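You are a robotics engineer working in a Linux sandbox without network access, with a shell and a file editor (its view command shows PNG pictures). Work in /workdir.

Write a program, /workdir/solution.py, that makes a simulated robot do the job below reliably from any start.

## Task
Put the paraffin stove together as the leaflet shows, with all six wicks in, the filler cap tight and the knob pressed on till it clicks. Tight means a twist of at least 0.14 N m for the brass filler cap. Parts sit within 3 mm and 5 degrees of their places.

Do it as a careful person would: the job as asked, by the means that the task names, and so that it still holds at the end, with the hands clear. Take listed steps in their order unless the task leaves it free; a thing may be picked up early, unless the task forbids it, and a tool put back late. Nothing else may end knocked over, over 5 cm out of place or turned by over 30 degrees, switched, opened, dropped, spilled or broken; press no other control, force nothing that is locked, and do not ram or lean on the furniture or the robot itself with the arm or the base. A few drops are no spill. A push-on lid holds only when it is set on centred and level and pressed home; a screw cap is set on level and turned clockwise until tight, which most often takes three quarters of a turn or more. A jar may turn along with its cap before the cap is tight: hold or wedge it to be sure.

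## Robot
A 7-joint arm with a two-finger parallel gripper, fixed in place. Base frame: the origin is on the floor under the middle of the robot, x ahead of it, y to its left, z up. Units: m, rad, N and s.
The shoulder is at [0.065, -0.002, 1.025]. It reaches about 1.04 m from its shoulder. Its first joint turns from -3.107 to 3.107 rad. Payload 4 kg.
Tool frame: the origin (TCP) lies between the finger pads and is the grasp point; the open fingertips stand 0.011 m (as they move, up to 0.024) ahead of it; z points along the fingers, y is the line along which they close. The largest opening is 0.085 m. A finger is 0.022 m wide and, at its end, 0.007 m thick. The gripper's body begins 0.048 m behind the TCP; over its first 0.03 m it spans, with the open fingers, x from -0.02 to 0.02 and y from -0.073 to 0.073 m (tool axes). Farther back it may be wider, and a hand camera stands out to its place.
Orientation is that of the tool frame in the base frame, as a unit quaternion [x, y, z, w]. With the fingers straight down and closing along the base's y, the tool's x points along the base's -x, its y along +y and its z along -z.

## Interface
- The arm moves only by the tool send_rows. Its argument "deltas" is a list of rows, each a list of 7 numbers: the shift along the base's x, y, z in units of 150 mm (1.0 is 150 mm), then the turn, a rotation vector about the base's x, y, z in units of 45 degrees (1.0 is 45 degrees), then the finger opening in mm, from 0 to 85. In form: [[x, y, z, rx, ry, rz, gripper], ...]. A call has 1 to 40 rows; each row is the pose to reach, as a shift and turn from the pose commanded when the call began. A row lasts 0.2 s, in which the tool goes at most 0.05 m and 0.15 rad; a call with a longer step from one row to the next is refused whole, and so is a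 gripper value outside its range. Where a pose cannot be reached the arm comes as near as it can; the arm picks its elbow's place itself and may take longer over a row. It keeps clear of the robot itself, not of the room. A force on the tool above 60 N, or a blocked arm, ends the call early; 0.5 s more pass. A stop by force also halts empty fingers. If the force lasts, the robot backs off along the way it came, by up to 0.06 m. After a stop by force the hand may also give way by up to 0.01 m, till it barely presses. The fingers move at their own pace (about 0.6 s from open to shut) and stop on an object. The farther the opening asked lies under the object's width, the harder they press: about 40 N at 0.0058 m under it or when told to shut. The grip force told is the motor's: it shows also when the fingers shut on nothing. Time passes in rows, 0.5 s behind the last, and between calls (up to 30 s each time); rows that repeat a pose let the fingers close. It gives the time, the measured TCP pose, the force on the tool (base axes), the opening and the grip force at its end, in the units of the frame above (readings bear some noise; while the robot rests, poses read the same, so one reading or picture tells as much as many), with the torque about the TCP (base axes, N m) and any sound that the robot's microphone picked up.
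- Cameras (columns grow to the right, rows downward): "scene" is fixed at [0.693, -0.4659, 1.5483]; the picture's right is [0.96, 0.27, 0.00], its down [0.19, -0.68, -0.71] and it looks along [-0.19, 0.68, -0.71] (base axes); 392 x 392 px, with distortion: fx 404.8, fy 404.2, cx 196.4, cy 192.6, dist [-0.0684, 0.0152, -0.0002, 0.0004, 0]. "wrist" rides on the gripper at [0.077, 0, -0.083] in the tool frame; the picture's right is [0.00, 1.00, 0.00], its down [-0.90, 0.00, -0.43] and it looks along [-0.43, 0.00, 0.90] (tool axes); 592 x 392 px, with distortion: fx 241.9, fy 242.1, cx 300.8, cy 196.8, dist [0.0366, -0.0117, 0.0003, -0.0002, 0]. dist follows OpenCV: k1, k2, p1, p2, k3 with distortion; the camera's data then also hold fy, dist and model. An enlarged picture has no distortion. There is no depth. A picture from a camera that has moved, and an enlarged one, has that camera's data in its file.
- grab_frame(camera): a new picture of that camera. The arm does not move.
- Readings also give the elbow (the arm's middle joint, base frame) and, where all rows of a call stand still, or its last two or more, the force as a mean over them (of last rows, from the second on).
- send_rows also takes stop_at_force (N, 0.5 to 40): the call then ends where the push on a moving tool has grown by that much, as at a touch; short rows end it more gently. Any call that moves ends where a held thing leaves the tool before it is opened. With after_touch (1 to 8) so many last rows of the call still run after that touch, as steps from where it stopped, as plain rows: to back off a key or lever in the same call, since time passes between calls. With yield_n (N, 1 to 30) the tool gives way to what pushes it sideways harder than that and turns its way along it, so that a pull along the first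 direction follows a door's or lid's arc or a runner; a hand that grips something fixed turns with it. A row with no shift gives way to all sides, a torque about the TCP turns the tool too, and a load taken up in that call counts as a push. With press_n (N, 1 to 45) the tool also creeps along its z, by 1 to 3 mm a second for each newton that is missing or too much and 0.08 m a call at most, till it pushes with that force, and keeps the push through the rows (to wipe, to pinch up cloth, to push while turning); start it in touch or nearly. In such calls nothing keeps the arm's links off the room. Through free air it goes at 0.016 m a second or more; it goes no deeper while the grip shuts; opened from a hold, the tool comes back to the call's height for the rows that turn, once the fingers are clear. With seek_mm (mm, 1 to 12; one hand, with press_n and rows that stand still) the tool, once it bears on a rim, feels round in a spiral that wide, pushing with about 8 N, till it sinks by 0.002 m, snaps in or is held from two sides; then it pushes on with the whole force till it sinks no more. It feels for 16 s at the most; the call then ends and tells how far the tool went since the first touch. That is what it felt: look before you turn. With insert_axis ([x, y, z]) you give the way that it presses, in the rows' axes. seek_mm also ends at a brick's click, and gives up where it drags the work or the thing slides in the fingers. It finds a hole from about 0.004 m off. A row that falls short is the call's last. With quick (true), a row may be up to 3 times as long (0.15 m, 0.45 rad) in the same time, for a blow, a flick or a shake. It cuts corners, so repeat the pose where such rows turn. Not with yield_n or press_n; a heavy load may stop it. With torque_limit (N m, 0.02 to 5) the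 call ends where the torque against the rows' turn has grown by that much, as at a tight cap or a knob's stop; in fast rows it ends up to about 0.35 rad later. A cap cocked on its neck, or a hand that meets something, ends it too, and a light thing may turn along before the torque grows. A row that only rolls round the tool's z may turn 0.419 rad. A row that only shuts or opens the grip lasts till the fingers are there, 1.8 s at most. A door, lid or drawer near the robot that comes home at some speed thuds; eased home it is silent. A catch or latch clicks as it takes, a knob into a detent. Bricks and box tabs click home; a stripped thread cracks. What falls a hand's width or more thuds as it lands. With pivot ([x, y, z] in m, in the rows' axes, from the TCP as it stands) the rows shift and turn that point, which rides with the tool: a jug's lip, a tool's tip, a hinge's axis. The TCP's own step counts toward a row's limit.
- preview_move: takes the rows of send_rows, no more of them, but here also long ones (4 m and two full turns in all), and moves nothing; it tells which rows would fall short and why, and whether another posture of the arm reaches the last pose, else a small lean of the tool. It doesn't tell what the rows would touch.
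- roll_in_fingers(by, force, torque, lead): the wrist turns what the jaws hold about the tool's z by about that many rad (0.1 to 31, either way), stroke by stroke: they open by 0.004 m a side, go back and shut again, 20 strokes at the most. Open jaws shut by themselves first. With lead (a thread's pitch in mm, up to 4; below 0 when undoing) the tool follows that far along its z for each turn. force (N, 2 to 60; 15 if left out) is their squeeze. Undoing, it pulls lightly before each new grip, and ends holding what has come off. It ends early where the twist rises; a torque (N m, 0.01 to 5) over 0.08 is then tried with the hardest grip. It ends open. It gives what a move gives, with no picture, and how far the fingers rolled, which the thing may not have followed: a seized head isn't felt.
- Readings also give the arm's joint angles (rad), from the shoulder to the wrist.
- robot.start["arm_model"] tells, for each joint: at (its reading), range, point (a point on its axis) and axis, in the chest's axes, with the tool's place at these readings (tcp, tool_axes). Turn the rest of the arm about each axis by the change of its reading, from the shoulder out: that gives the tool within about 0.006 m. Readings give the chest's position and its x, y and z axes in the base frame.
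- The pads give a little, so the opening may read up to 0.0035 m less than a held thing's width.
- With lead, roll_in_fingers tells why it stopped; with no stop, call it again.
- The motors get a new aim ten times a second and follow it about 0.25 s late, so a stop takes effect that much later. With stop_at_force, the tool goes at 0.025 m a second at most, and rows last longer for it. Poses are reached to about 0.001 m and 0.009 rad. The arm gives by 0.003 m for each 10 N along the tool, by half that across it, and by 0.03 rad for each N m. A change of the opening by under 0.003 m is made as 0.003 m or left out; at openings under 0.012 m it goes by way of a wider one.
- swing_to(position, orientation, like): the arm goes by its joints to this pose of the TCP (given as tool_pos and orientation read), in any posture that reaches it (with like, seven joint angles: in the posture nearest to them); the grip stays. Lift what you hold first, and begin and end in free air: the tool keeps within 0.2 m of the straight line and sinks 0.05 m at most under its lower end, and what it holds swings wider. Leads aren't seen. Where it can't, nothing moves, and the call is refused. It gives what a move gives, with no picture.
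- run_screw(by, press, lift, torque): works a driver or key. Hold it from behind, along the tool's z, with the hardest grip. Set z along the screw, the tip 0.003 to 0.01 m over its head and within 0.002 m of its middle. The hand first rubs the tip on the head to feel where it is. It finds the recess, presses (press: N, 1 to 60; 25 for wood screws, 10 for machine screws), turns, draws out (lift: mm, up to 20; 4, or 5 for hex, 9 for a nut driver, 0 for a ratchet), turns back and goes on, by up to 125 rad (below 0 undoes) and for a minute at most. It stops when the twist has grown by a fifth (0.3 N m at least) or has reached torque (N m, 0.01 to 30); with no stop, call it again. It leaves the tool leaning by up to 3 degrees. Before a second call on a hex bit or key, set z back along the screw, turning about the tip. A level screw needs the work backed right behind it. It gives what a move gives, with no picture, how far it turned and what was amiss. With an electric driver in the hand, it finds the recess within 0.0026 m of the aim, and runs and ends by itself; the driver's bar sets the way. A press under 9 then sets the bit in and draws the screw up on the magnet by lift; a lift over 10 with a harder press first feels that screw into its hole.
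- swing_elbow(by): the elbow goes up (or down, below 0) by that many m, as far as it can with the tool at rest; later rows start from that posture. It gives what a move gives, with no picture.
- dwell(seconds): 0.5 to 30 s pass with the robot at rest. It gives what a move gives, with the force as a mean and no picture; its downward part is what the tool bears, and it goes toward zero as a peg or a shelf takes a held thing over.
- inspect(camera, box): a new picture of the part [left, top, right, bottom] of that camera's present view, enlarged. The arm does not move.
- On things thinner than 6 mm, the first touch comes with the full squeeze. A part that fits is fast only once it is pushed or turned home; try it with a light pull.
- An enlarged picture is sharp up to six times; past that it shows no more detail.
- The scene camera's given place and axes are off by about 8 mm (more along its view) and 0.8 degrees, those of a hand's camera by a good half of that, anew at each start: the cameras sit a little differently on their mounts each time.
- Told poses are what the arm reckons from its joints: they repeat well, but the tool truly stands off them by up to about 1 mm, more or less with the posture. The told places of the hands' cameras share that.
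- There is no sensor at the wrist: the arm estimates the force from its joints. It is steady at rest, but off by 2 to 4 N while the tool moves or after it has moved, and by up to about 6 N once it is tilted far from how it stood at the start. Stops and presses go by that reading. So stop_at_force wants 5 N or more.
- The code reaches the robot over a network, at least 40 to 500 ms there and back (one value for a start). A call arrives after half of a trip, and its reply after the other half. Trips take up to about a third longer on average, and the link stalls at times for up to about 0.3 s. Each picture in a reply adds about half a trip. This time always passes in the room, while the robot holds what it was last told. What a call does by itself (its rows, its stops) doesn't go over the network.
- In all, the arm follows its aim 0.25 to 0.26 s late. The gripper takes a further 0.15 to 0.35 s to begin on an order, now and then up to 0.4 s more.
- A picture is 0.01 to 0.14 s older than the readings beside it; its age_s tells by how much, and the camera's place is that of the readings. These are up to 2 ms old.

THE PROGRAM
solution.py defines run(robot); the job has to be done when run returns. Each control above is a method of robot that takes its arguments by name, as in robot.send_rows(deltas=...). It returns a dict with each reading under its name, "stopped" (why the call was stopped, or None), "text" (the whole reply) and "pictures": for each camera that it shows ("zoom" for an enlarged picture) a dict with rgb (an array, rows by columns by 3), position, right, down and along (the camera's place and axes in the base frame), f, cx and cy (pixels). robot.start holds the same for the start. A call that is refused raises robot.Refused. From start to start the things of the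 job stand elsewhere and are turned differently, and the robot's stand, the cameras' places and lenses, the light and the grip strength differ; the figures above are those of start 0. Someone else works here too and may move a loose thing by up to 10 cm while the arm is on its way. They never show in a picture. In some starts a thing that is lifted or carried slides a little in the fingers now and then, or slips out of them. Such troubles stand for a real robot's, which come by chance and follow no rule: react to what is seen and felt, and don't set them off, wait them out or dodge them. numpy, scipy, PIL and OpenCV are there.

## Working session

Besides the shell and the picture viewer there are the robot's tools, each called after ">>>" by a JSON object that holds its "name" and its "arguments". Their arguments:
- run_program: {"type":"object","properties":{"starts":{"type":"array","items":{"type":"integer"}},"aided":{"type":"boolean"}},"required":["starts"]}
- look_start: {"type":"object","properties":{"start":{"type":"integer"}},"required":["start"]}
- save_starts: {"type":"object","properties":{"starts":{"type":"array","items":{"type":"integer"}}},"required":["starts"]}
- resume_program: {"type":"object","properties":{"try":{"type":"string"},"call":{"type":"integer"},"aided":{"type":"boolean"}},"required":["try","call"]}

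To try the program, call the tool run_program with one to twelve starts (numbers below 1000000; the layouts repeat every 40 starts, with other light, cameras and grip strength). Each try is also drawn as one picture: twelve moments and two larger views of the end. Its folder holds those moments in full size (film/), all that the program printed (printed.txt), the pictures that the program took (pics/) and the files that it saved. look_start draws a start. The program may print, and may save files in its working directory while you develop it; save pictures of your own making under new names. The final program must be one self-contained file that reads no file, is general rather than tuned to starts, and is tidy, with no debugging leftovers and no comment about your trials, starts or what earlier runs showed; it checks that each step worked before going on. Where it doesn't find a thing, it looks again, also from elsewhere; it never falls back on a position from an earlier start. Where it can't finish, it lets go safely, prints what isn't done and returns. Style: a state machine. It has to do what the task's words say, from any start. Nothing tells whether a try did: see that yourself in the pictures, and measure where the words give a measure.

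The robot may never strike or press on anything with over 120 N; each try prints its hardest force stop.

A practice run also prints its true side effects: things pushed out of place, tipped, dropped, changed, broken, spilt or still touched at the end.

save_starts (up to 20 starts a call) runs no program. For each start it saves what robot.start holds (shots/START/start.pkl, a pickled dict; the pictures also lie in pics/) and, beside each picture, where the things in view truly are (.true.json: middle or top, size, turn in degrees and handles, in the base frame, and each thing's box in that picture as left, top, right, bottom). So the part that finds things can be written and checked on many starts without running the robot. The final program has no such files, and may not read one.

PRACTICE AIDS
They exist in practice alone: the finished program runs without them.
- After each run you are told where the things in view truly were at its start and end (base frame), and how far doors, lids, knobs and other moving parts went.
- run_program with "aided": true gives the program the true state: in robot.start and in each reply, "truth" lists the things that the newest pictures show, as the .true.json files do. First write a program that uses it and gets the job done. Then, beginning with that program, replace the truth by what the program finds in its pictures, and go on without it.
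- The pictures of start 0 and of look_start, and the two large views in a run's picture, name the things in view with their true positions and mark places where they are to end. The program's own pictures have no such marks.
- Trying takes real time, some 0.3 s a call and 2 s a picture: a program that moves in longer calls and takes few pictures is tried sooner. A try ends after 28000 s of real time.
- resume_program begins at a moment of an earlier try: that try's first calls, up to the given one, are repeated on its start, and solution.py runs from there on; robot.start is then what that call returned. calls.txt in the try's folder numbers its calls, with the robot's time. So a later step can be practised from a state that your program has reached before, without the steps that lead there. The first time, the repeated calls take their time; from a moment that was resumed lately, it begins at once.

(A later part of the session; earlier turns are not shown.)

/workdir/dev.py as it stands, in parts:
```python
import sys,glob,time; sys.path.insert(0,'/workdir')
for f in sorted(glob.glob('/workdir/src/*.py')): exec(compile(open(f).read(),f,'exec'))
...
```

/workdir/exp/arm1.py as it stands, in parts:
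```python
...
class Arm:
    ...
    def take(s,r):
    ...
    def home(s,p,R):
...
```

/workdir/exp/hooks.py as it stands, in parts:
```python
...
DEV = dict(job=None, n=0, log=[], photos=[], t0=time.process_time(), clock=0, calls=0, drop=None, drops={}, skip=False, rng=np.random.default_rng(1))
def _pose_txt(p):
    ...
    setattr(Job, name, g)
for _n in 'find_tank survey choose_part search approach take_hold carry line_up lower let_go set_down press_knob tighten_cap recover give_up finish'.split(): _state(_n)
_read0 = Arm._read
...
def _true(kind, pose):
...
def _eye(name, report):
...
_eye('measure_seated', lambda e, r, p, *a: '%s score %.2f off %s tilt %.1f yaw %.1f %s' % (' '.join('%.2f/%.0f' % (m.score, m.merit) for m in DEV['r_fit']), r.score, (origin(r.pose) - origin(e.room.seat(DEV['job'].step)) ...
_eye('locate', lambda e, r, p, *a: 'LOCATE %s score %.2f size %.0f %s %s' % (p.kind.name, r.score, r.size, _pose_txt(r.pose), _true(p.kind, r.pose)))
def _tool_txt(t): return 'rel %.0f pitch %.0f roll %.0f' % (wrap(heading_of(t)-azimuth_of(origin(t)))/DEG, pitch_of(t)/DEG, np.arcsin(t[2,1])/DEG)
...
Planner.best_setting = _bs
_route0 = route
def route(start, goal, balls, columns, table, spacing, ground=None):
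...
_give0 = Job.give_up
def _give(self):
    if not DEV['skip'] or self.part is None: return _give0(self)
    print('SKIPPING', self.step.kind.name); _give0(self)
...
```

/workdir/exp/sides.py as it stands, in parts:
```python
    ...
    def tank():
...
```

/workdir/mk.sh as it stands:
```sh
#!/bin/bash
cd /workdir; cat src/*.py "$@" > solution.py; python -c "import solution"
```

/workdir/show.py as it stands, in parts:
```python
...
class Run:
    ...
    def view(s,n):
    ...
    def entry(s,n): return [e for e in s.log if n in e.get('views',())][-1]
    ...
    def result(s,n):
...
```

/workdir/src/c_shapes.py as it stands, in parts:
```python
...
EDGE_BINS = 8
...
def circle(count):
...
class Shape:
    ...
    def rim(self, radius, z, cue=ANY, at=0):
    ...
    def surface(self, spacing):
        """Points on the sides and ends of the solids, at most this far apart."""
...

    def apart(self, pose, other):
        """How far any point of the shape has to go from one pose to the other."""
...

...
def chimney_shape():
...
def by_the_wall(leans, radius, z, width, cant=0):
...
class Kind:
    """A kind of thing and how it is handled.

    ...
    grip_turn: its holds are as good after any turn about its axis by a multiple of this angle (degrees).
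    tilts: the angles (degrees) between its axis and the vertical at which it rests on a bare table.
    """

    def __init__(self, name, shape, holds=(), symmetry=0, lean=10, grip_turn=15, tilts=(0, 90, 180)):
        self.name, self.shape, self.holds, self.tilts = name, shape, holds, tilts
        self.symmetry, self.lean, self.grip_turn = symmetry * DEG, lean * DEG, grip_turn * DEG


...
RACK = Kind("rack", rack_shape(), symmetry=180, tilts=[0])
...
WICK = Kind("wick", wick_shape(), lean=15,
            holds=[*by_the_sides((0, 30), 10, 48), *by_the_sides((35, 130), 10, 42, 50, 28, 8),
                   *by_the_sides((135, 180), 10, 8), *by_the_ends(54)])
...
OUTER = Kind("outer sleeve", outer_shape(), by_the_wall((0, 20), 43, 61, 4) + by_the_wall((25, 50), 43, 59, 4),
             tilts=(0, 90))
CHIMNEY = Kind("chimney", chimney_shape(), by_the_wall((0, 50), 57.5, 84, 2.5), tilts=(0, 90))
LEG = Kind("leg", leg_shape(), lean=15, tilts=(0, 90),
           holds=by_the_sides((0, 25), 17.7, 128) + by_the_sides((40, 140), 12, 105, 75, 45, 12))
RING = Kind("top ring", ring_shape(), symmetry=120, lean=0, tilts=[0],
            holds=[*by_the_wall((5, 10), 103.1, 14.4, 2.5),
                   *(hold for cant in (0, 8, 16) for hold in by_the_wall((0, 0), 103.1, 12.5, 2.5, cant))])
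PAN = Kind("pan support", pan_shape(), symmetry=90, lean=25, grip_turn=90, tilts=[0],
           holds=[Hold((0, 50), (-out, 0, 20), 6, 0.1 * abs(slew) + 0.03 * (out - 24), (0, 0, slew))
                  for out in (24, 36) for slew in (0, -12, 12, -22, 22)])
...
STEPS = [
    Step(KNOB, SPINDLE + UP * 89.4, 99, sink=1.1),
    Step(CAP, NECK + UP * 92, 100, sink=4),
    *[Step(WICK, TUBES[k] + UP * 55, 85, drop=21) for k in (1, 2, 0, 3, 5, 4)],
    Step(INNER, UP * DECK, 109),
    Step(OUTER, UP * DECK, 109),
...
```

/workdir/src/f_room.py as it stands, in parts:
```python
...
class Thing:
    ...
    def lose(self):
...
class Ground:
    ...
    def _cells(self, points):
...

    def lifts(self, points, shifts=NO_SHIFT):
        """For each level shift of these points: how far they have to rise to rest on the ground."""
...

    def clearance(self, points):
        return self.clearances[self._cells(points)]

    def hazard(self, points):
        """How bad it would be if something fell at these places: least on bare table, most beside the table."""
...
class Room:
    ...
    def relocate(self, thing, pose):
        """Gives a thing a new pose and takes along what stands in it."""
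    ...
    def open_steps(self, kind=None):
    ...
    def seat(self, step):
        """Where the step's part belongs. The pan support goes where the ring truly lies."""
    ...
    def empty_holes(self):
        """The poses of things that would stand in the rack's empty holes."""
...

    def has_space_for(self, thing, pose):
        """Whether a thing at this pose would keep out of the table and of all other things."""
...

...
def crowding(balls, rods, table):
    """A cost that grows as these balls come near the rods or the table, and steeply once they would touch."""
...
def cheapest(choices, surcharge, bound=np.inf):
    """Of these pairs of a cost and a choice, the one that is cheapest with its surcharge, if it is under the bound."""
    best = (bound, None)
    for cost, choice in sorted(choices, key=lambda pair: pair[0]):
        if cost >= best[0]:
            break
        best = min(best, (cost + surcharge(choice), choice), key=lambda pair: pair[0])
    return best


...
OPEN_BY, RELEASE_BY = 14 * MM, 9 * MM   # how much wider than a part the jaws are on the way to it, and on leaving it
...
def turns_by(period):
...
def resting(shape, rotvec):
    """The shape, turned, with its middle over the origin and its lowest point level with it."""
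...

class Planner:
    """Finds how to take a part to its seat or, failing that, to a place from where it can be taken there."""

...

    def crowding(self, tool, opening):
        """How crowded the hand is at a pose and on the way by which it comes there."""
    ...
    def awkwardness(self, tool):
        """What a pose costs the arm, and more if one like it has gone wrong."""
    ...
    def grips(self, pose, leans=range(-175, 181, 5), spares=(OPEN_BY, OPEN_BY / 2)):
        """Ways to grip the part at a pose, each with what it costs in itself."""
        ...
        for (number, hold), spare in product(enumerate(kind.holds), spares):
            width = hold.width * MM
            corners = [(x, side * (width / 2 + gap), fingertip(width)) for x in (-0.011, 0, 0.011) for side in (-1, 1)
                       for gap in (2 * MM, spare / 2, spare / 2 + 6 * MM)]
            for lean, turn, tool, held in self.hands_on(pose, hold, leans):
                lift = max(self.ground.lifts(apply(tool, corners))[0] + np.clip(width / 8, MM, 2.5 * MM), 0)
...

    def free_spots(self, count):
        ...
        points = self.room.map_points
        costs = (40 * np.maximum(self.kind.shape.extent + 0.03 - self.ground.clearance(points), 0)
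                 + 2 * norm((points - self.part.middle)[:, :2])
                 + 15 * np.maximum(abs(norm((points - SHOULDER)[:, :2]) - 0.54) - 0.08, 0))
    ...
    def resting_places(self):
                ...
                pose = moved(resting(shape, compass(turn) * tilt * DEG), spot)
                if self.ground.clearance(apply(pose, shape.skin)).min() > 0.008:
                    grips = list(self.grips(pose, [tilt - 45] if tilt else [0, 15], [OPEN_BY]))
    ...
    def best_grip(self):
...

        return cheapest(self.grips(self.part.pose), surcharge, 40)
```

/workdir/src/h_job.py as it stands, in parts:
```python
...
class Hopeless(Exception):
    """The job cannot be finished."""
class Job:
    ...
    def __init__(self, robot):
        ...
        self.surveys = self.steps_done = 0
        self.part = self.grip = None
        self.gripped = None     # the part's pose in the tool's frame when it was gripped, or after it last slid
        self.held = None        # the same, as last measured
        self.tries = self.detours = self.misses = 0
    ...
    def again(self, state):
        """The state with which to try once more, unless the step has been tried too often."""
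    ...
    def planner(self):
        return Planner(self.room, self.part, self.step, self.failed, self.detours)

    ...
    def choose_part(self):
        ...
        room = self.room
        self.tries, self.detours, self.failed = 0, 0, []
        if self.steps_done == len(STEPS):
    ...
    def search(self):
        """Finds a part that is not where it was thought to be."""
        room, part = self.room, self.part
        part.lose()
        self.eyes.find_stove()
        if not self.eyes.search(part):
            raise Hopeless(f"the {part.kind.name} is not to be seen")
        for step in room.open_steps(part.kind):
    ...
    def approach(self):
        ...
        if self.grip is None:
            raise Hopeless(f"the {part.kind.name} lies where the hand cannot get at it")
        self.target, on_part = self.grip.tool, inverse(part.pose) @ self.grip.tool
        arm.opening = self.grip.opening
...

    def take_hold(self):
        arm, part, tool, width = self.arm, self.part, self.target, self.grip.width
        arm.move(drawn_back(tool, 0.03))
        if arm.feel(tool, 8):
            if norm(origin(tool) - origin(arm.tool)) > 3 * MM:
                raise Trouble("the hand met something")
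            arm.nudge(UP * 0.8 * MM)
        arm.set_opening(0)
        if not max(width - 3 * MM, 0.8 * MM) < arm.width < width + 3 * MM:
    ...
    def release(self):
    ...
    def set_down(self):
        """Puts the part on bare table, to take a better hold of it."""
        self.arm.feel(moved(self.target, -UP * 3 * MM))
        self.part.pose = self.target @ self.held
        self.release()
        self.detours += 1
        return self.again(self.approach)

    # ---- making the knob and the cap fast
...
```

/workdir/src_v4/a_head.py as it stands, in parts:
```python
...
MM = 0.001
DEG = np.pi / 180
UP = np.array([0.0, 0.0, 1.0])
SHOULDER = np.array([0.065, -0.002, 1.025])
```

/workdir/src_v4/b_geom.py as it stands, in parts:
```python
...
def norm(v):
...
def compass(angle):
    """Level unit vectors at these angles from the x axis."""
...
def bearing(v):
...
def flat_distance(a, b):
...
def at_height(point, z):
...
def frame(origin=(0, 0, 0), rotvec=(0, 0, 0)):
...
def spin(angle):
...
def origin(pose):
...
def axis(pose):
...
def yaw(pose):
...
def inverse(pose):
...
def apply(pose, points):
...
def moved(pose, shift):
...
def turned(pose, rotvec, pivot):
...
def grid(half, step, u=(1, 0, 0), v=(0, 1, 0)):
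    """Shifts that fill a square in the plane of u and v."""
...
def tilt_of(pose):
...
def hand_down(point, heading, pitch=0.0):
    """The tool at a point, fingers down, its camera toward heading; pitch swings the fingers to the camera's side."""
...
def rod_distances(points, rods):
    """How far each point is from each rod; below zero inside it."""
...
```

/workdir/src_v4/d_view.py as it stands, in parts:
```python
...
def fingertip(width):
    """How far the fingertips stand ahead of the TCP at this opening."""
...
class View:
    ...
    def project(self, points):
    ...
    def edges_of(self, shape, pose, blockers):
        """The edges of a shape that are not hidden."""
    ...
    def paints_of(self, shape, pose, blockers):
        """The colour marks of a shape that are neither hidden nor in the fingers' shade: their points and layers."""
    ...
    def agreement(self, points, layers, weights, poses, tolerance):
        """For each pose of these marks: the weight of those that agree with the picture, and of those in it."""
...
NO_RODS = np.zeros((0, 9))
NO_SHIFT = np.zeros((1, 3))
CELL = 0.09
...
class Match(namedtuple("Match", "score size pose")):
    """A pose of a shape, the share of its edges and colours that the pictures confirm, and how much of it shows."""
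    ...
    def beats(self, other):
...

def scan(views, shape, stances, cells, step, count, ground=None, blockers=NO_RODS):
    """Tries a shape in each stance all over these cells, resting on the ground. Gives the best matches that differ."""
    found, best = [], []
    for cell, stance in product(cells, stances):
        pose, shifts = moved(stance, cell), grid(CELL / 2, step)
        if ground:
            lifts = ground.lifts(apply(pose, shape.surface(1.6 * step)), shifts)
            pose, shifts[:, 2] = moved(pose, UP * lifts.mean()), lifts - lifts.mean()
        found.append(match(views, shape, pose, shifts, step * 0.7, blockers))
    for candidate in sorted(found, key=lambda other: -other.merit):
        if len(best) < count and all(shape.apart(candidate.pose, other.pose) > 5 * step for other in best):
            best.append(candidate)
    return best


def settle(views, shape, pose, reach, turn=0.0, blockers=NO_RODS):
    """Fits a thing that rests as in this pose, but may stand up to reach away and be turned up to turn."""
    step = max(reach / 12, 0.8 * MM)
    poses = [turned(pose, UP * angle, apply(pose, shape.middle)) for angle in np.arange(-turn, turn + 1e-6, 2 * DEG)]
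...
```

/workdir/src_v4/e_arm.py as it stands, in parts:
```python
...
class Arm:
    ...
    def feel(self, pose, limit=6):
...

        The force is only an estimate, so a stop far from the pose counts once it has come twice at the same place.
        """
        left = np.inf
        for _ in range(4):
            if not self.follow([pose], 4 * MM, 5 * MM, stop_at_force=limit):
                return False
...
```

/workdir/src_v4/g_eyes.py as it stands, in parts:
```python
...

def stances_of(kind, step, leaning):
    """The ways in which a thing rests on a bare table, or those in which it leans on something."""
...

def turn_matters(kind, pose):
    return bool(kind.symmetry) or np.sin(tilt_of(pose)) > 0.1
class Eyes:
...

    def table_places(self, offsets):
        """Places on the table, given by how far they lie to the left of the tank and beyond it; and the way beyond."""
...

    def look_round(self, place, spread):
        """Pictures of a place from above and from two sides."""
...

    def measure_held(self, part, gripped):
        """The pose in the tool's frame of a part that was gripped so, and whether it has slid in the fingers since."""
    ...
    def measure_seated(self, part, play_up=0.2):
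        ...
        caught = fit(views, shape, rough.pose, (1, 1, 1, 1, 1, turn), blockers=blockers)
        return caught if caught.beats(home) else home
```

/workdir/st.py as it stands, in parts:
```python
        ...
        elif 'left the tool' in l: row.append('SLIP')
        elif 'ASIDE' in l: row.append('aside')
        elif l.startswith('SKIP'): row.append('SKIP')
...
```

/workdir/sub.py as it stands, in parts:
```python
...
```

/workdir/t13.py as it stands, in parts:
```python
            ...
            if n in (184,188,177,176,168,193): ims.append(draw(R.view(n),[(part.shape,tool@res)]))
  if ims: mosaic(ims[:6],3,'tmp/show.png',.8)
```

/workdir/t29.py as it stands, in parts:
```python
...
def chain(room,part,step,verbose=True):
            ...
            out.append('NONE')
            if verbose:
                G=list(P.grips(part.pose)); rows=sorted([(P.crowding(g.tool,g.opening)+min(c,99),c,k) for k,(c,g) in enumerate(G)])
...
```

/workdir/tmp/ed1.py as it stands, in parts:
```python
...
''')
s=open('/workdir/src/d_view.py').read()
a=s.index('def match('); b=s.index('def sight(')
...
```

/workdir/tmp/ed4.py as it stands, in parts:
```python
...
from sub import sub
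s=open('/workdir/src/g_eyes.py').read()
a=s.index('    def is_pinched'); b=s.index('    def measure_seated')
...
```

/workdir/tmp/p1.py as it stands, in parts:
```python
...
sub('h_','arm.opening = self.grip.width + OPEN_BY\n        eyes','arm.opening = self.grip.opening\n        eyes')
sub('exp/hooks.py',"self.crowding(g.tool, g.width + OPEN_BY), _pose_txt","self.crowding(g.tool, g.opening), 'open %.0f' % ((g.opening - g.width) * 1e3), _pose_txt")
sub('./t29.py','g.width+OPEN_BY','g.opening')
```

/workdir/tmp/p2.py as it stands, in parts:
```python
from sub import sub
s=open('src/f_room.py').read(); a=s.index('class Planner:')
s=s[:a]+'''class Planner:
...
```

```bash
cd /workdir; cat > tmp/p3.py <<'E'
import sys; sys.path.insert(0,'/workdir')
from sub import sub
def between(f,a,b,new):
    s=open(f).read(); i=s.index(a); j=s.index(b,i) if b else len(s); open(f,'w').write(s[:i]+new+s[j:])
# shapes
sub('c_','''    def apart(self, pose, other):''','''    def underside(self, pose, spacing):
        """The lowest points of the shape at a pose, about this far apart."""
        points = apply(pose, self.surface(spacing))
        points = points[points[:, 2].argsort()]
        return points[np.unique(np.round(points[:, :2] / spacing) @ (1000, 1), return_index=True)[1]]

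    def flipped(self, pose):
        """The pose turned end for end."""
        return pose @ turned(np.eye(4), (np.pi, 0, 0), self.middle)

    def apart(self, pose, other):''')
sub('c_','''    tilts: the angles (degrees) between its axis and the vertical at which it rests on a bare table.
    """

    def __init__(self, name, shape, holds=(), symmetry=0, lean=10, grip_turn=15, tilts=(0, 90, 180)):
        self.name, self.shape, self.holds, self.tilts = name, shape, holds, tilts
''','''    tilts: the angles (degrees) between its axis and the vertical at which it rests on a bare table.
    reversible: whether its two ends are alike.
    """

    def __init__(self, name, shape, holds=(), symmetry=0, lean=10, grip_turn=15, tilts=(0, 90, 180), reversible=False):
        self.name, self.shape, self.holds, self.tilts, self.reversible = name, shape, holds, tilts, reversible
''')
sub('c_','''             tilts=(0, 90))
CHIMNEY = Kind("chimney", chimney_shape(), by_the_wall((0, 50), 57.5, 84, 2.5), tilts=(0, 90))''','''             tilts=(0, 90), reversible=True)
CHIMNEY = Kind("chimney", chimney_shape(), by_the_wall((0, 50), 57.5, 84, 2.5), tilts=(0, 90), reversible=True)''')
# scan
between('src/d_view.py','def scan(','def settle(','''def scan(views, shape, stances, cells, step, count, ground=None, blockers=NO_RODS):
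    """Tries a shape in each stance all over these cells, resting on the ground. Gives the best matches that differ."""
    found, best, square = [], [], grid(CELL / 2, step)
    for stance in stances:
        underside = shape.underside(stance, 1.6 * step) if ground else None
        for cell in cells:
            pose = moved(stance, cell)
            shifts = ground.rests(underside + cell, pose, shape, square, step) if ground else square
            if len(shifts):
                usual = shifts.mean(0)
                found.append(match(views, shape, moved(pose, usual), shifts - usual, step * 0.7, blockers))
    for candidate in sorted(found, key=lambda other: -other.merit):
        if len(best) < count and all(shape.apart(candidate.pose, other.pose) > 5 * step for other in best):
            best.append(candidate)
    return best


''')
between('src/f_room.py','    def lifts(self, points','    def clearance(self','''    def lifts(self, points, shifts=NO_SHIFT, heights=None):
        """For each level shift of these points: how far they have to rise to rest on the ground."""
        heights, strides = self.heights if heights is None else heights, (len(self.heights), 1)
        cells, steps = np.transpose(self._cells(points)), np.round(shifts[:, :2] / self.STEP).astype(int)
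        under = heights.take((cells @ strides)[:, None] + steps @ strides, mode="clip")
        return (under - points[:, 2:].astype(np.float32)).max(0, initial=-np.inf)

    @cached_property
    def props(self):
        """How high the ground rises at or just beside each place."""
        return cv2.dilate(self.heights, np.ones((5, 5)))

    def rests(self, underside, pose, shape, shifts, step):
        """Those of the level shifts of a shape at which it has support at both ends, each with the lift onto it."""
        middle = apply(pose, shape.middle)
        shifts = shifts[self.on_table[self._cells(middle + shifts)]]
        lifts = self.lifts(underside, shifts)
        ahead = (underside - middle) @ compass(bearing(axis(pose))) > 0
        for half in (underside[ahead], underside[~ahead]):
            held_up = self.lifts(half, shifts, self.props) > lifts - 2.5 * step
            shifts, lifts = shifts[held_up], lifts[held_up]
        return shifts + np.outer(lifts, UP)

''')
sub('f_','''    def has_space_for(self''','''    def nests_for(self, kind):
        """The poses of a part of this kind on each free seat and in each empty hole."""
        seats = [moved(self.seat(step), -UP * sunk * MM) for step in self.open_steps(kind) for sunk in {0, step.sink}]
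        return seats + (self.empty_holes() if kind in (WICK, LEG) else [])

    def has_space_for(self''')
sub('f_','''        costs = (40 * np.maximum(self.kind.shape.extent + 0.03 - self.ground.clearance(points), 0)
                 + 2 * norm((points - self.part.middle)[:, :2])''','''        costs = (40 * np.maximum(self.kind.shape.extent + 0.06 - self.ground.clearance(points), 0)
                 + norm((points - self.part.middle)[:, :2])''')
sub('f_','shape.skin)).min() > 0.008','shape.skin)).min() > 0.012')
sub('f_','''class Planner:''','''def finger_corners(width, spare):
    """Points at the fingertips, in the tool's frame, while the jaws close on this width from so much wider."""
    return np.array([(x, side * (width / 2 + gap), fingertip(width)) for x in (-0.011, 0, 0.011) for side in (-1, 1)
                     for gap in (2 * MM, spare / 2, spare / 2 + 6 * MM)])


class Planner:''')
sub('f_','''            width = hold.width * MM
            corners = [(x, side * (width / 2 + gap), fingertip(width)) for x in (-0.011, 0, 0.011) for side in (-1, 1)
                       for gap in (2 * MM, spare / 2, spare / 2 + 6 * MM)]
''','''            width = hold.width * MM
            corners = finger_corners(width, spare)
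''')
sub('f_','''        best = (bound, None)
        for cost, pose in sorted(goals, key=lambda goal: goal[0]):
            if cost < best[0]:
                tools = [pose @ spin(turn) @ inverse(held) for turn in turns_by(self.kind.symmetry)]
''','''        best, corners = (bound, None), finger_corners(width, RELEASE_BY)
        for cost, pose in sorted(goals, key=lambda goal: goal[0]):
            if cost < best[0]:
                tools = [pose @ spin(turn) @ inverse(held) for turn in turns_by(self.kind.symmetry)]
                tools = [tool for tool in tools if apply(tool, corners)[:, 2].min() > self.room.table - 1.5 * MM]
''')
sub('f_','''        return cheapest(self.grips(self.part.pose), surcharge, 40)
''','''        poses = [self.part.pose] + [self.kind.shape.flipped(self.part.pose)] * self.kind.reversible
        return cheapest([choice for pose in poses for choice in self.grips(pose)], surcharge, 40)

    def shoves(self):
        """Pairs of tool poses between which the shut fingers push the part toward more room, each with a cost."""
        points, corners = apply(self.part.pose, self.kind.shape.surface(4 * MM)), finger_corners(0, 0)
        rods = self.rods[rod_distances(self.part.middle, self.rods) < self.kind.shape.extent + 0.08]

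        def gaps(shift):
            return rod_distances(points + shift, rods).min(1, initial=0.03)

        for ahead, length in product(circle(24), (0.015, 0.035)):
            if min(gaps(ahead * length * share).min() for share in (0.3, 0.6, 1)) < min(gaps(0).min(), 0) - 2 * MM:
                continue
            gain = gaps(ahead * length).mean() - gaps(0).mean()
            cost = self.ground.hazard(self.part.middle + ahead * (length + 0.02)) - 400 * gain
            struck = points[abs((points - self.part.middle) @ np.cross(UP, ahead)) < 7 * MM]
            rear = self.part.middle + ahead * ((struck - self.part.middle) @ ahead).min()
            for heading, lean in product(turns_by(90 * DEG) + bearing(ahead), grid(15 * DEG, 15 * DEG)):
                tool = frame(rear, lean) @ hand_down((0, 0, 0), heading) @ frame(-UP * fingertip(0))
                tips = apply(tool, corners)
                back = ahead * ((rear - tips) @ ahead).min()
                shifts = np.linspace(back - ahead * 5 * MM, back + ahead * length, 8)
                lift = max(self.ground.lifts(tips, shifts).max(), points[:, 2].min() - tips[:, 2].min()) + 2 * MM
                if rear[2] + lift < struck[:, 2].max() - 3 * MM:
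                    tools = [moved(tool, shift + UP * lift) for shift in shifts[[0, -1]]]
                    yield cost + 3 * norm(lean) + self.awkwardness(tools[0]), tools

    def best_shove(self):
        return cheapest(self.shoves(), lambda tools: max(self.crowding(tool, 0) for tool in tools), 12)[1]
''')
# eyes
between('src/g_eyes.py','    def look_round(','    def measure_held(','''    def look_round(self, place, margin, spread):
        """Pictures of a place from above and from two sides."""
        views = []
        for turn, slant in ((spread, 40), (0, 12), (-spread, 40)):
            self.look_at(place, 0.3, turn * DEG, slant * DEG)
            views.append(self.arm.photo([place], margin))
        return views

    def refine(self, part, views, poses, place, reach):
        """Matches of a part that lies about as in one of these poses, or in a nest within reach of a place."""
        kind, shape, step, blockers = part.kind, part.shape, search_step(part.kind), self.room.rods()
        nested = [settle(views, shape, nest, 2 * MM, 2 * DEG * bool(kind.symmetry), blockers)
                  for nest in self.room.nests_for(kind) if flat_distance(origin(nest), place) < reach]
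        found = [other._replace(size=1.1 * other.size) for other in nested]
        for pose in poses:
            askew = polish(views, shape, pose, step, np.arange(0, kind.symmetry or 1e-6, 4 * DEG), blockers)
            level = levelled(kind, askew.pose)
            loose = [askew._replace(size=0.9 * askew.size)]
            if level is not None:
                level = moved(level, UP * self.room.ground().lifts(shape.underside(level, 3 * MM))[0])
                loose.append(settle(views, shape, level, 2 * step, 4 * DEG * turn_matters(kind, level), blockers))
            found += [other for other in loose if self.room.has_space_for(part, other.pose)]
        return found

    def locate(self, part, views, place, rejected):
        """Poses near a place in which a part may lie, whatever it lies on; the clearest first."""
        shape, step, ground, found = part.shape, search_step(part.kind), self.room.ground(), []
        for leaning in (False, True):
            rough = scan(views, shape, stances_of(part.kind, leaning), self.cells_round(place, CELL), step, 10, ground)
            found += self.refine(part, views, [other.pose for other in rough], place, 0 if leaning else 0.18)
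            distinct = []
            for other in sorted(found, key=lambda other: -other.merit):
                taken = rejected + [apply(better.pose, shape.middle) for better in distinct]
                if other.score > STILL_THERE and all(norm(apply(other.pose, shape.middle) - at) > 0.02 for at in taken):
                    distinct.append(other)
            if any(other.score > SURE for other in distinct):
                break
        return [other.pose for other in sorted(distinct, key=lambda other: -other.score)]

    def confirm(self, part, pose):
        """The best match, in close pictures, of a part that seems to lie at a pose or the other way round."""
        shape, place = part.shape, apply(pose, part.shape.middle)
        poses = [pose] if part.kind.reversible else [pose, shape.flipped(pose)]
        return best_of(self.refine(part, self.look_round(place, 1.1 * shape.extent + 0.015, 55), poses, place, 0.02))

    def search(self, part):
        """Looks for a part where it was last seen, then all over the table. Tells whether it has been found."""
        room, rejected, best = self.room, [], Match(0, 0, None)
        places, _ = self.table_places(product((-0.42, -0.21, 0, 0.21, 0.42), (-0.1, 0.11)))
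        if part.last_seen is not None:
            last = at_height(part.last_seen, room.table)
            places = [last, last] + sorted(places, key=lambda place: norm(place - last))
        for number, place in enumerate(places):
            if 0.25 < flat_distance(place, SHOULDER) < 0.95 and best.score < SURE:
                place = place + UP * (0.06 if flat_distance(place, room.tank.middle) < 0.12 else 0.02)
                views = self.look_round(place, 0.14, 30 if number == 1 else 75)
                for pose in self.locate(part, views, place, rejected)[:2]:
                    if best.score < SURE:
                        rejected.append(apply(pose, part.shape.middle))
                        best = max(best, self.confirm(part, pose), key=lambda other: other.score)
        part.pose = best.pose if best.score > 0.4 else None
        return part.pose is not None

    def measure_loose(self, part):
        """Measures a loose part near its last place. Tells whether it is there, as far as the hand's shade lets."""
        views = [self.arm.photo(part.skin, 0.012)]
        turn = 4 * DEG * turn_matters(part.kind, part.pose)
        found = settle(views, part.shape, part.pose, 8 * MM, turn, self.room.rods(without=[part]))
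        if found.score > STILL_THERE:
            part.pose = found.pose
        return found.score > STILL_THERE or views[0].rgb.mean() < 18

''')
between('src/g_eyes.py','def stances_of(','def turn_matters','''def search_step(kind):
    return float(np.clip(kind.shape.extent / 14, 2.5 * MM, 6 * MM))


def stances_of(kind, leaning):
    """The ways in which a thing rests on a bare table, or those in which it leans on something."""
    angle = 2 * search_step(kind) / kind.shape.extent
    tilts = np.multiply(kind.tilts, DEG)
    if leaning:
        tilts = [tilt for tilt in np.arange(angle, max(tilts.max(), 88 * DEG), angle)
                 if abs(tilts - tilt).min() > angle / 2]
    spins = np.arange(0, kind.symmetry, 8 * DEG) if kind.symmetry and not leaning else [0]
    return [turned(resting(kind.shape, direction * tilt), UP * turn, np.zeros(3))
            for tilt in tilts for direction in circle(int(2 * np.pi * np.sin(tilt) / angle) + 1) for turn in spins]


def levelled(kind, pose):
    """The pose at the tilt at which a thing rests on level ground, if there is such a tilt near its own."""
    for tilt in np.multiply(kind.tilts, DEG):
        if abs(tilt - tilt_of(pose)) < 15 * DEG:
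            side = compass(bearing(axis(pose)) + np.pi / 2)
            return turned(pose, side * (tilt - tilt_of(pose)), apply(pose, kind.shape.middle))
    return None


''')
sub('g_','return caught if caught.beats(home) else home','return caught if caught.beats(home) and home.score < SURE else home')
sub('e_','''        The force is only an estimate, so a stop far from the pose counts once it has come twice at the same place.
        """
        left = np.inf
        for _ in range(4):
            if not self.follow([pose], 4 * MM, 5 * MM, stop_at_force=limit):''','''        The force is only an estimate, so a stop far from the pose counts once a firmer push has got no farther.
        """
        left = np.inf
        for extra in (0, 4, 4, 4):
            if not self.follow([pose], 4 * MM, 5 * MM, stop_at_force=limit + extra):''')
E
python tmp/p3.py; ./mk.sh; cat > t36.py <<'E'
"""replays locate on logged views: runs [kind regex] ; only cases in which the part is truly in view"""
from t30 import *
import dev
for name,R,e,room,part,T in locates(sys.argv[2:]):
    place=e['args'][0]; T=[t for t in T if flat_distance(t['centre'],place)<.14 and t['centre'][2]>.7]
    if not T or not re.search(sys.argv[1],name+' '+part.kind.name): continue
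    views=[R.view(n) for n in e['views']]; eyes=Eyes(None,room); t0=time.time(); got=[]
    r0=eyes.refine
    def rf(*a): r=r0(*a); got.extend(r); return r
    eyes.refine=rf
    P=eyes.locate(part,views,place,[]); out=[]
    for p in P[:3]:
        m=[g for g in got if g.pose is p][0]; c=apply(p,part.shape.middle); t=min(T,key=lambda t:norm(t['centre']-c))
        out.append('%.2f/%.0f e%.0f t%.0f'%(m.score,m.size,norm(t['centre']-c)*1e3,tilt_of(p)/DEG))
    old=Match(*e['result'])
    print(name,part.kind.name[:7],'T',[(round((t['centre'][2]-.74)*1e3),t['tilt']) for t in T],'old %.2f'%old.score,'|',' | '.join(out),'%.0fs'%(time.time()-t0),flush=True)
E
(timeout 560 python t36.py . 024_start10 > tmp/a.txt 2>&1 & timeout 560 python t36.py . 024_start12 > tmp/b.txt 2>&1; wait); cat tmp/a.txt tmp/b.txt
```

```text
10:41 filler  T [(8, 0)] old 0.81 | 0.81/102 e2 t5 | 0.29/96 e174 t85 | 0.28/109 e136 t83 10s
10:60 wick T [(82, 0)] old 0.36 | 0.36/115 e1 t1 | 0.30/100 e99 t89 | 0.29/120 e69 t69 43s
10:77 wick T [(97, 72)] old 0.69 | 0.69/132 e1 t74 | 0.26/122 e28 t86 | 0.23/100 e27 t78 11s
10:120 wick T [(60, 90)] old 0.68 | 0.68/128 e2 t91 | 0.26/106 e97 t81 | 0.25/113 e88 t83 10s
10:134 wick T [(82, 0)] old 0.55 | 0.55/78 e0 t0 | 0.35/92 e39 t85 | 0.20/119 e37 t93 12s
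10:141 wick T [(27, 0)] old 0.42 | 0.42/122 e1 t0 | 0.27/112 e168 t70 | 0.25/69 e148 t93 42s
10:158 wick T [(5, 90)] old 0.68 | 0.67/126 e2 t90 | 0.25/114 e186 t14 | 0.25/111 e152 t87 11s
10:176 wick T [(27, 0), (5, 90)] old 0.65 | 0.66/131 e0 t90 | 0.44/122 e1 t0 | 0.33/115 e35 t82 11s
10:271 leg T [(8, 89)] old 0.55 | 0.54/208 e14 t90 | 0.45/211 e104 t90 | 0.29/179 e44 t90 11s
10:356 leg T [(128, 136)] old 0.52 | 0.50/188 e11 t44 | 0.46/185 e206 t89 | 0.43/188 e196 t89 34s
10:389 leg T [(7, 89)] old 0.58 | 0.68/143 e69 t90 | 0.58/206 e14 t90 | 0.29/138 e229 t90 11s
10:453 leg T [(8, 89)] old 0.61 | 0.63/212 e1 t90 | 0.44/106 e190 t3 | 0.33/200 e59 t90 9s
10:477 leg T [(128, 0)] old 0.71 | 0.71/184 e1 t0 | 0.47/122 e28 t2 | 0.41/107 e73 t6 10s
10:484 leg T [(8, 89)] old 0.57 | 0.56/213 e14 t90 | 0.40/223 e31 t90 | 0.39/181 e12 t81 8s
10:493 leg T [(7, 89)] old 0.73 | 0.72/208 e3 t90 | 0.33/210 e102 t90 | 0.33/220 e90 t90 11s
10:545 top rin T [(8, 0)] old 0.83 | 0.84/486 e1 t0 21s
12:38 filler  T [(68, 0)] old 0.71 | 0.71/147 e2 t0 9s
12:69 wick T [(82, 0)] old 0.36 | 0.36/104 e2 t1 | 0.26/127 e89 t80 | 0.25/118 e63 t74 44s
12:86 wick T [(25, 143)] old 0.44 | 0.49/86 e4 t132 | 0.25/132 e210 t72 | 0.23/132 e211 t77 44s
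12:96 wick T [(27, 0), (24, 141)] old 0.28 | 0.39/101 e1 t134 | 0.29/87 e2 t1 | 0.23/109 e117 t73 48s
12:99 wick T [(27, 0), (24, 141)] old 0.47 | 0.46/106 e3 t142 | 0.36/82 e4 t1 | 0.23/132 e127 t88 49s
12:115 wick T [(82, 1), (27, 0)] old 0.35 | 0.36/116 e1 t1 | 0.34/86 e1 t0 | 0.23/122 e102 t83 45s
12:132 wick T [(27, 0), (27, 0)] old 0.27 | 0.29/81 e3 t6 | 0.28/34 e175 t80 | 0.27/102 e1 t0 45s
12:135 wick T [(27, 0), (27, 0)] old 0.32 | 0.35/88 e3 t1 | 0.32/98 e5 t8 | 0.31/86 e157 t10 41s
12:141 wick T [(27, 0), (27, 0)] old 0.36 | 0.36/96 e1 t0 | 0.29/90 e3 t1 | 0.22/90 e147 t154 40s
12:147 wick T [(27, 0), (27, 0)] old 0.30 | 0.31/97 e1 t0 | 0.24/103 e1 t0 | 0.22/99 e130 t99 38s
12:153 wick T [(27, 0), (27, 0)] old 0.36 | 0.36/97 e1 t0 | 0.26/101 e1 t0 | 0.22/127 e133 t87 41s
12:169 wick T [(27, 0)] old 0.32 | 0.33/116 e1 t0 | 0.25/80 e174 t102 | 0.24/113 e55 t73 42s
12:205 chimney T [(47, 0)] old 0.79 | 0.80/518 e2 t0 14s
12:222 leg T [(8, 89)] old 0.44 | 0.44/188 e44 t89 | 0.44/202 e49 t82 | 0.44/182 e14 t90 28s
12:228 leg T [(8, 89)] old 0.61 | 0.55/215 e16 t90 | 0.42/173 e243 t90 | 0.37/175 e159 t93 10s
12:248 leg T [(8, 89)] old 0.71 | 0.72/192 e2 t90 | 0.26/167 e78 t87 | 0.24/201 e126 t90 10s
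12:254 leg T [(8, 89)] old 0.67 | 0.67/208 e4 t90 | 0.22/144 e138 t88 | 0.22/202 e118 t90 9s
```

```bash
cd /workdir; cat > t37.py <<'E'
from t13 import *
ims=[]
for a in sys.argv[1:]:
    run,n=a.split(':'); R=Run(run); e=R.entry(int(n)); sh,p,b=R.result(int(n))
    for k in e['views']:
        v=R.view(k); ed=v.edges_of(sh,p,b); bins=np.round(np.arctan2(*ed.normals.T[::-1])*EDGE_BINS/np.pi).astype(int)%EDGE_BINS
        pts,L=v.paints_of(sh,p,b); c=v.project(apply(p,sh.middle)[None])[0].astype(int); h=int(sh.extent*1.25*v.focal/norm(origin(v.camera)-origin(p)))
        s=300/(2*h); M=np.array([[s,0,150-s*c[0]],[0,s,150-s*c[1]]]); im=cv2.warpAffine(v.rgb,M,(300,300),flags=cv2.INTER_CUBIC)
        def dots(P,Ls,r):
            for q,l in zip(P,Ls):
                a=v.agreement(q[None],np.array([l]),np.ones(1),p[None],.7*MM)[0,0]; u=M@np.r_[v.project(apply(p,q[None]))[0],1]
                cv2.circle(im,tuple(int(x) for x in u),r,(0,255,0) if a>.4 else (255,0,0),-1 if r==1 else 1)
        dots(ed.points,bins,1); dots(pts,L,3)
        E=v.agreement(ed.points,bins,ed.weights,p[None],.7*MM)[:,0]; P=v.agreement(pts,L,np.ones(len(L)),p[None],.7*MM)[:,0]
        cv2.putText(im,'%d e%.2f p%.2f'%(k,E[0]/max(E[1],1e-6),P[0]/max(P[1],1e-6)),(3,15),0,.5,(255,255,0),1); ims.append(im)
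mosaic(ims,6 if len(ims)>9 else 3,'tmp/show.png',.8 if len(ims)>9 else 1)
E
python t37.py 024_start12:169 024_start12:115 024_start10:141 024_start10:271 024_start10:484 024_start12:248
```

```text
(no output)
```

View /workdir/tmp/show.png

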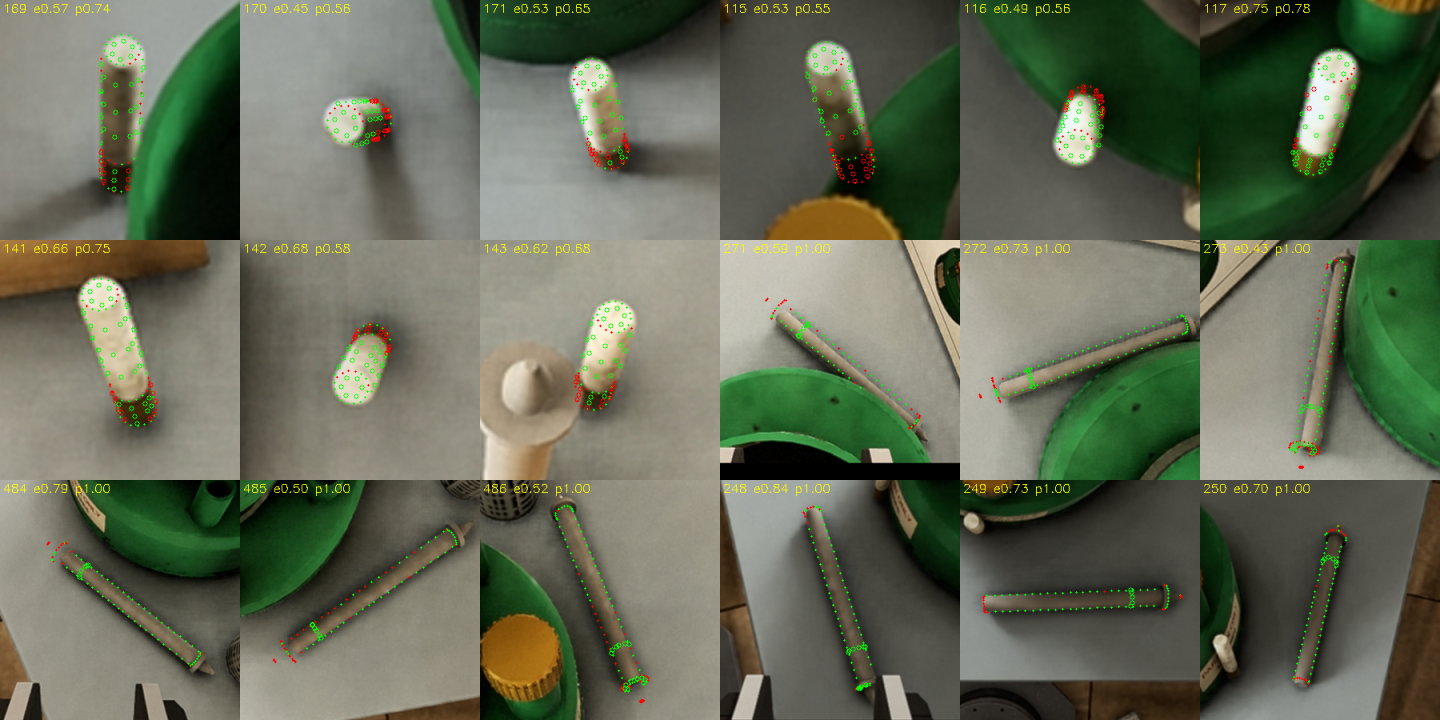

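```bash
cd /workdir; cat > t38.py <<'E'
from t30 import *
for name,R,e,room,part,T in locates(sys.argv[2:]):
    if not T or not re.search(sys.argv[1],name+' '+part.kind.name): continue
    views=[R.view(n) for n in e['views']]; eyes=Eyes(None,room); t0=time.time(); p=e['result'][2]; sh=part.shape
    if min(norm(t['centre']-apply(p,sh.middle)) for t in T)>.03: continue
    out=[]
    for q in [p]+[sh.flipped(p)@frame(UP*d) for d in (0,-.012,.012)]:
        m=best_of(eyes.refine(part,views,[q],np.zeros(3),0)); out.append('%.2f/%.0f e%.0f'%(m.score,m.merit,min(norm(t['centre']-apply(m.pose,sh.middle)) for t in T)*1e3) if m.pose is not None else '-')
    print(name,part.kind.name,' | '.join(out),'%.0fs'%(time.time()-t0))
E
python t38.py leg 024_start{10,12,14,15}
```

```text
10:271 leg 0.55/93 e14 | 0.56/84 e4 | 0.50/74 e5 | 0.55/83 e4 3s
10:356 leg 0.52/78 e11 | 0.55/67 e14 | 0.58/71 e12 | 0.67/74 e3 1s
10:389 leg 0.58/99 e14 | 0.63/93 e2 | 0.64/97 e3 | 0.63/93 e2 2s
10:453 leg 0.63/111 e1 | 0.57/95 e10 | 0.57/95 e10 | 0.57/94 e10 2s
10:477 leg 0.71/93 e1 | 0.48/34 e6 | 0.58/50 e20 | 0.49/35 e6 2s
10:484 leg 0.55/97 e14 | 0.62/93 e4 | 0.60/98 e1 | 0.61/100 e1 2s
10:493 leg 0.73/130 e3 | 0.61/107 e10 | 0.60/106 e9 | 0.61/107 e10 2s
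12:228 leg 0.60/97 e5 | 0.55/96 e16 | 0.51/88 e11 | 0.55/97 e16 2s
12:248 leg 0.72/117 e2 | 0.63/111 e12 | 0.63/112 e12 | 0.63/111 e12 2s
12:254 leg 0.67/119 e4 | 0.65/115 e14 | 0.66/116 e14 | 0.65/115 e13 2s
12:260 leg 0.68/121 e4 | 0.64/112 e11 | 0.66/116 e15 | 0.66/117 e15 3s
12:266 leg 0.67/120 e2 | 0.65/114 e15 | 0.65/114 e15 | 0.64/114 e15 2s
12:272 leg 0.68/122 e2 | 0.63/110 e14 | 0.61/107 e12 | 0.62/109 e13 2s
14:247 leg 0.61/79 e3 | 0.52/68 e12 | 0.53/69 e11 | 0.52/69 e13 3s
14:267 leg 0.62/102 e3 | 0.56/99 e14 | 0.55/99 e11 | 0.50/88 e9 2s
14:338 leg 0.61/107 e12 | 0.70/106 e2 | 0.70/106 e2 | 0.70/106 e2 2s
14:344 leg 0.65/116 e2 | 0.59/103 e11 | 0.60/103 e11 | 0.60/103 e11 2s
15:249 leg 0.60/63 e2 | 0.52/69 e12 | 0.40/45 e2 | 0.51/67 e12 2s
15:256 leg 0.58/99 e2 | - | 0.55/54 e7 | 0.55/54 e8 2s
15:272 leg 0.67/113 e3 | 0.60/110 e13 | 0.60/110 e13 | 0.60/109 e13 3s
```

```bash
cd /workdir; python - <<'E'
from sub import sub
sub('c_','''    shape.rim(8.9, 135).rim(4.1, 135.4).rim(1, 147).rim(6, 1.8).side(5.95, 4, 66).side(5.95, 70, 128)
''','''    shape.rim(8.9, 135).rim(8.9, 132).rim(4.1, 135.4).rim(1, 147).rim(6, 1.8).side(5.95, 4, 66).side(5.95, 70, 128)
    for z in range(137, 147):
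        shape.side(np.interp(z, (139, 147), (4, 1)), z, z)
''')
sub('g_','''        poses = [pose] if part.kind.reversible else [pose, shape.flipped(pose)]
        return best_of(self.refine(part, self.look_round(place, 1.1 * shape.extent + 0.015, 55), poses, place, 0.02))
''','''        views = self.look_round(place, 1.1 * shape.extent + 0.015, 55)
        flips = [shape.flipped(pose) @ frame(UP * shift * shape.extent / 6) for shift in (-1, 0, 1)]
        return clearest(best_of(self.refine(part, views, [start], place, 0.02))
                        for start in [pose] + flips * (not part.kind.reversible))
''')
sub('g_','best = max(best, self.confirm(part, pose), key=lambda other: other.score)','best = clearest([best, self.confirm(part, pose)])')
sub('g_','self.locate(part, views, place, rejected)[:2]','self.locate(part, views, place, rejected)[:3]')
sub('g_','room, rejected, best = self.room, [], Match(0, 0, None)','room, rejected, best = self.room, [], NO_MATCH')
sub('g_','''        best = max((other for other in found if room.has_space_for(thing, other.pose)),
                   key=lambda other: other.score, default=None)
        if best and best.score > LIKELY:''','''        best = clearest(other for other in found if room.has_space_for(thing, other.pose))
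        if best.score > LIKELY:''')
sub('d_','''def best_of(matches):
    return max(matches, key=lambda found: found.merit, default=Match(0, 0, None))
''','''NO_MATCH = Match(0, 0, None)


def best_of(matches):
    return max(matches, key=lambda found: found.merit, default=NO_MATCH)


def clearest(matches):
    return max(matches, key=lambda found: found.score, default=NO_MATCH)
''')
E
python t38.py leg 024_start{10,12,14,15}
```

```text
10:271 leg 0.41/92 e4 | 0.50/101 e3 | 0.41/82 e16 | 0.48/98 e3 3s
10:356 leg 0.39/74 e11 | 0.40/62 e23 | 0.41/63 e23 | 0.62/82 e2 2s
10:389 leg 0.42/95 e14 | 0.60/114 e2 | 0.60/115 e2 | 0.60/113 e2 3s
10:453 leg 0.55/135 e1 | 0.43/96 e1 | 0.43/95 e1 | 0.41/91 e1 3s
10:477 leg 0.68/120 e1 | 0.45/37 e6 | 0.55/66 e20 | 0.40/33 e6 2s
10:484 leg 0.43/100 e1 | 0.62/144 e1 | 0.62/142 e1 | 0.62/143 e1 3s
10:493 leg 0.70/172 e3 | 0.48/111 e3 | 0.47/110 e3 | 0.47/109 e3 3s
12:228 leg 0.55/123 e3 | 0.41/92 e5 | 0.41/93 e5 | 0.42/95 e5 3s
12:248 leg 0.64/136 e2 | 0.43/97 e2 | 0.43/96 e2 | 0.41/91 e2 3s
12:254 leg 0.65/157 e2 | 0.48/110 e14 | 0.42/92 e2 | 0.43/96 e2 3s
12:260 leg 0.67/165 e2 | 0.49/112 e14 | 0.42/93 e2 | 0.49/112 e15 3s
12:266 leg 0.66/162 e2 | 0.43/96 e2 | 0.48/109 e15 | 0.43/97 e2 3s
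12:272 leg 0.66/161 e2 | 0.45/101 e10 | 0.42/92 e2 | 0.46/105 e13 3s
14:247 leg 0.54/89 e2 | 0.42/72 e11 | 0.41/77 e14 | 0.41/71 e12 2s
14:267 leg 0.52/115 e2 | 0.40/92 e8 | 0.40/93 e8 | 0.39/90 e8 3s
14:338 leg 0.47/106 e2 | 0.64/120 e2 | 0.65/121 e2 | 0.64/120 e2 3s
14:344 leg 0.57/137 e2 | 0.45/100 e2 | 0.44/99 e2 | 0.45/100 e2 3s
15:249 leg 0.55/69 e2 | 0.35/60 e5 | 0.36/61 e2 | 0.34/56 e12 3s
15:256 leg 0.56/124 e2 | - | 0.47/62 e7 | - 2s
15:272 leg 0.65/140 e2 | 0.44/99 e4 | 0.44/100 e4 | 0.44/100 e4 2s
```

```bash
cd /workdir; cat > tmp/p4.py <<'E'
import sys; sys.path.insert(0,'/workdir')
from sub import sub
sub('h_','''        self.part = self.grip = None
''','''        self.part = self.grip = None
        self.waiting = None     # the step's own part, while another one is taken out of its way
''')
sub('h_','return Planner(self.room, self.part, self.step, self.failed, self.detours)','return Planner(self.room, self.part, None if self.waiting else self.step, self.failed, self.detours)')
sub('h_','self.tries, self.detours, self.failed = 0, 0, []','self.tries, self.detours, self.failed, self.waiting = 0, 0, [], None')
sub('h_','''        room, part = self.room, self.part
        part.lose()
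''','''        room, part = self.room, self.part
        if part.base is room.rack and self.eyes.follow_rack():
            return self.approach
        part.lose()
''')
sub('h_','''            raise Hopeless(f"the {part.kind.name} lies where the hand cannot get at it")
        self.target, on_part''','''            return self.make_room
        self.target, on_part''')
sub('h_','''    def take_hold(self):''','''    def make_room(self):
        """Frees a part that the hand cannot get at: another that stands round it is set aside, or it is shoved."""
        part = self.part
        around = [other for other in self.room.loose() if other is not part and other.pose is not None
                  and flat_distance(other.middle, part.middle) < 0.75 * other.shape.extent - part.shape.extent / 2]
        if around and not self.waiting:
            self.waiting, self.part = part, around[0]
            return self.again(self.approach)
        return self.shove

    def shove(self):
        """Pushes the part with the shut fingers to where there is more room."""
        arm, tools = self.arm, self.planner().best_shove()
        if tools is None:
            raise Hopeless(f"the {self.part.kind.name} lies where the hand cannot get at it")
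        self.target, arm.opening = tools[0], 0
        self.eyes.cruise_over(drawn_back(self.target, 0.04))
        arm.move(drawn_back(self.target, 0.04), step=0.018)
        self.reach(self.target)
        arm.feel(tools[1])
        arm.move(within_reach(drawn_back(arm.tool, 0.04)), step=0.01)
        self.failed.append(self.target)
        return self.again(self.search)

    def reach(self, tool):
        """Goes gently to a pose at which the fingertips may just touch something."""
        arm = self.arm
        if arm.feel(tool, 8):
            if norm(origin(tool) - origin(arm.tool)) > 3 * MM:
                raise Trouble("the hand met something")
            arm.nudge(UP * 0.8 * MM)

    def take_hold(self):''')
sub('h_','''        if arm.feel(tool, 8):
            if norm(origin(tool) - origin(arm.tool)) > 3 * MM:
                raise Trouble("the hand met something")
            arm.nudge(UP * 0.8 * MM)
        arm.set_opening(0)''','''        self.reach(tool)
        arm.set_opening(0)''')
sub('h_','''        """Puts the part on bare table, to take a better hold of it."""
        self.arm.feel(moved(self.target, -UP * 3 * MM))
        self.part.pose = self.target @ self.held
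        self.release()
        self.detours += 1
        return self.again(self.approach)
''','''        """Puts the part on bare table, to take a better hold of it or to have it out of the way."""
        self.arm.feel(moved(self.target, -UP * 3 * MM))
        if self.arm.tool[2, 3] > self.target[2, 3] + 8 * MM:
            raise Trouble(f"the {self.part.kind.name} met something on its way down")
        self.part.pose = self.target @ self.held
        self.release()
        if self.waiting:
            self.part, self.waiting = self.waiting, None
            return self.again(self.search)
        self.detours += 1
        return self.again(self.approach)
''')
sub('g_','''    def table_places(self''','''    def follow_rack(self):
        """Measures the rack again, and takes along what stands in it. Tells whether it has been moved."""
        room, rack = self.room, self.room.rack
        self.look_at(rack.middle, 0.36)
        views, before = [self.arm.photo([rack.middle], 0.22)], rack.pose
        stances = [spin(yaw(before) + turn * DEG) for turn in range(-40, 41, 8)]
        rough = scan(views, RACK.shape, stances, self.cells_round(rack.middle, CELL), 5 * MM, 3)
        found = clearest(settle(views, RACK.shape, other.pose, 8 * MM, 6 * DEG) for other in rough)
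        if found.score > LIKELY and RACK.shape.apart(found.pose, before) > 6 * MM:
            room.relocate(rack, found.pose)
        return rack.pose is not before

    def table_places(self''')
H='exp/hooks.py'
sub(H,"search approach take_hold","search approach make_room shove take_hold")
sub(H,"""_eye('locate', lambda e, r, p, *a: 'LOCATE %s score %.2f size %.0f %s %s' % (p.kind.name, r.score, r.size, _pose_txt(r.pose), _true(p.kind, r.pose)))""",
"""_eye('locate', lambda e, r, p, *a: 'candidates %d cpu %.0f' % (len(r), time.process_time() - DEV['t0']))
_eye('confirm', lambda e, r, p, *a: 'LOCATE %s score %.2f size %.0f %s %s' % (p.kind.name, r.score, r.size, _pose_txt(r.pose), _true(p.kind, r.pose)))""")
sub(H,"    if not DEV['skip'] or self.part is None: return _give0(self)","    if not DEV['skip'] or self.part is None or self.step.kind in (RING, PAN): return _give0(self)\n    if self.step.kind is LEG: STEPS[14:] = []\n    if self.waiting: self.part = self.waiting")
sub(H,"_route0 = route","""_sh0 = Planner.best_shove
def _sh(self):
    t = _sh0(self)
    if t is not None: print('      SHOVE', _tool_txt(t[0]), origin(t[0]) * 1e3, (origin(t[1]) - origin(t[0])) * 1e3)
    return t
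Planner.best_shove = _sh
_route0 = route""")
sub('./st.py',"        elif 'ASIDE' in l","        elif 'SHOVE' in l: row.append('shove')\n        elif 'ASIDE' in l")
sub('./t29.py',"            if verbose:","            t=P.best_shove(); out.append('shove %s %s'%(txt(t[0]),(origin(t[1])-origin(t[0]))*1e3) if t else 'NO SHOVE')\n            if verbose and not t:")
E
python tmp/p4.py; ./mk.sh; python t29.py 024_start10:382 024_start14:105,119 024_start15:28,110,249 2>&1 | cut -c1-200
```

```text
10:382 leg d 0.78 tilt 90 NONE NO SHOVE 1216 grips 
      [33.  6.] (90, 4, 0, 2) rel -91 pitch 0 roll -30 
      [33.6  6.5] (-90, 4, 0, 2) rel 89 pitch 0 roll 30 7s
14:105 wick d 0.65 tilt 90 [80 h1 c9>t90] [45 h1 c0>SEAT2] 7s
14:119 wick d 0.65 tilt 90 [80 h1 c10>t90] [45 h1 c0>SEAT2] 6s
15:28 knob d 0.61 tilt 90 [-100 h0 c9n>t90] [50 h0 c0>SEAT1] 3s
15:110 wick d 0.56 tilt 86 NONE shove rel 80 pitch 3 roll 21 [ 12.18 -15.87   0.  ] 1s
15:249 leg d 0.56 tilt 90 NONE shove rel 17 pitch -8 roll 20 [ -7.65 -18.48   0.  ] 1s
```

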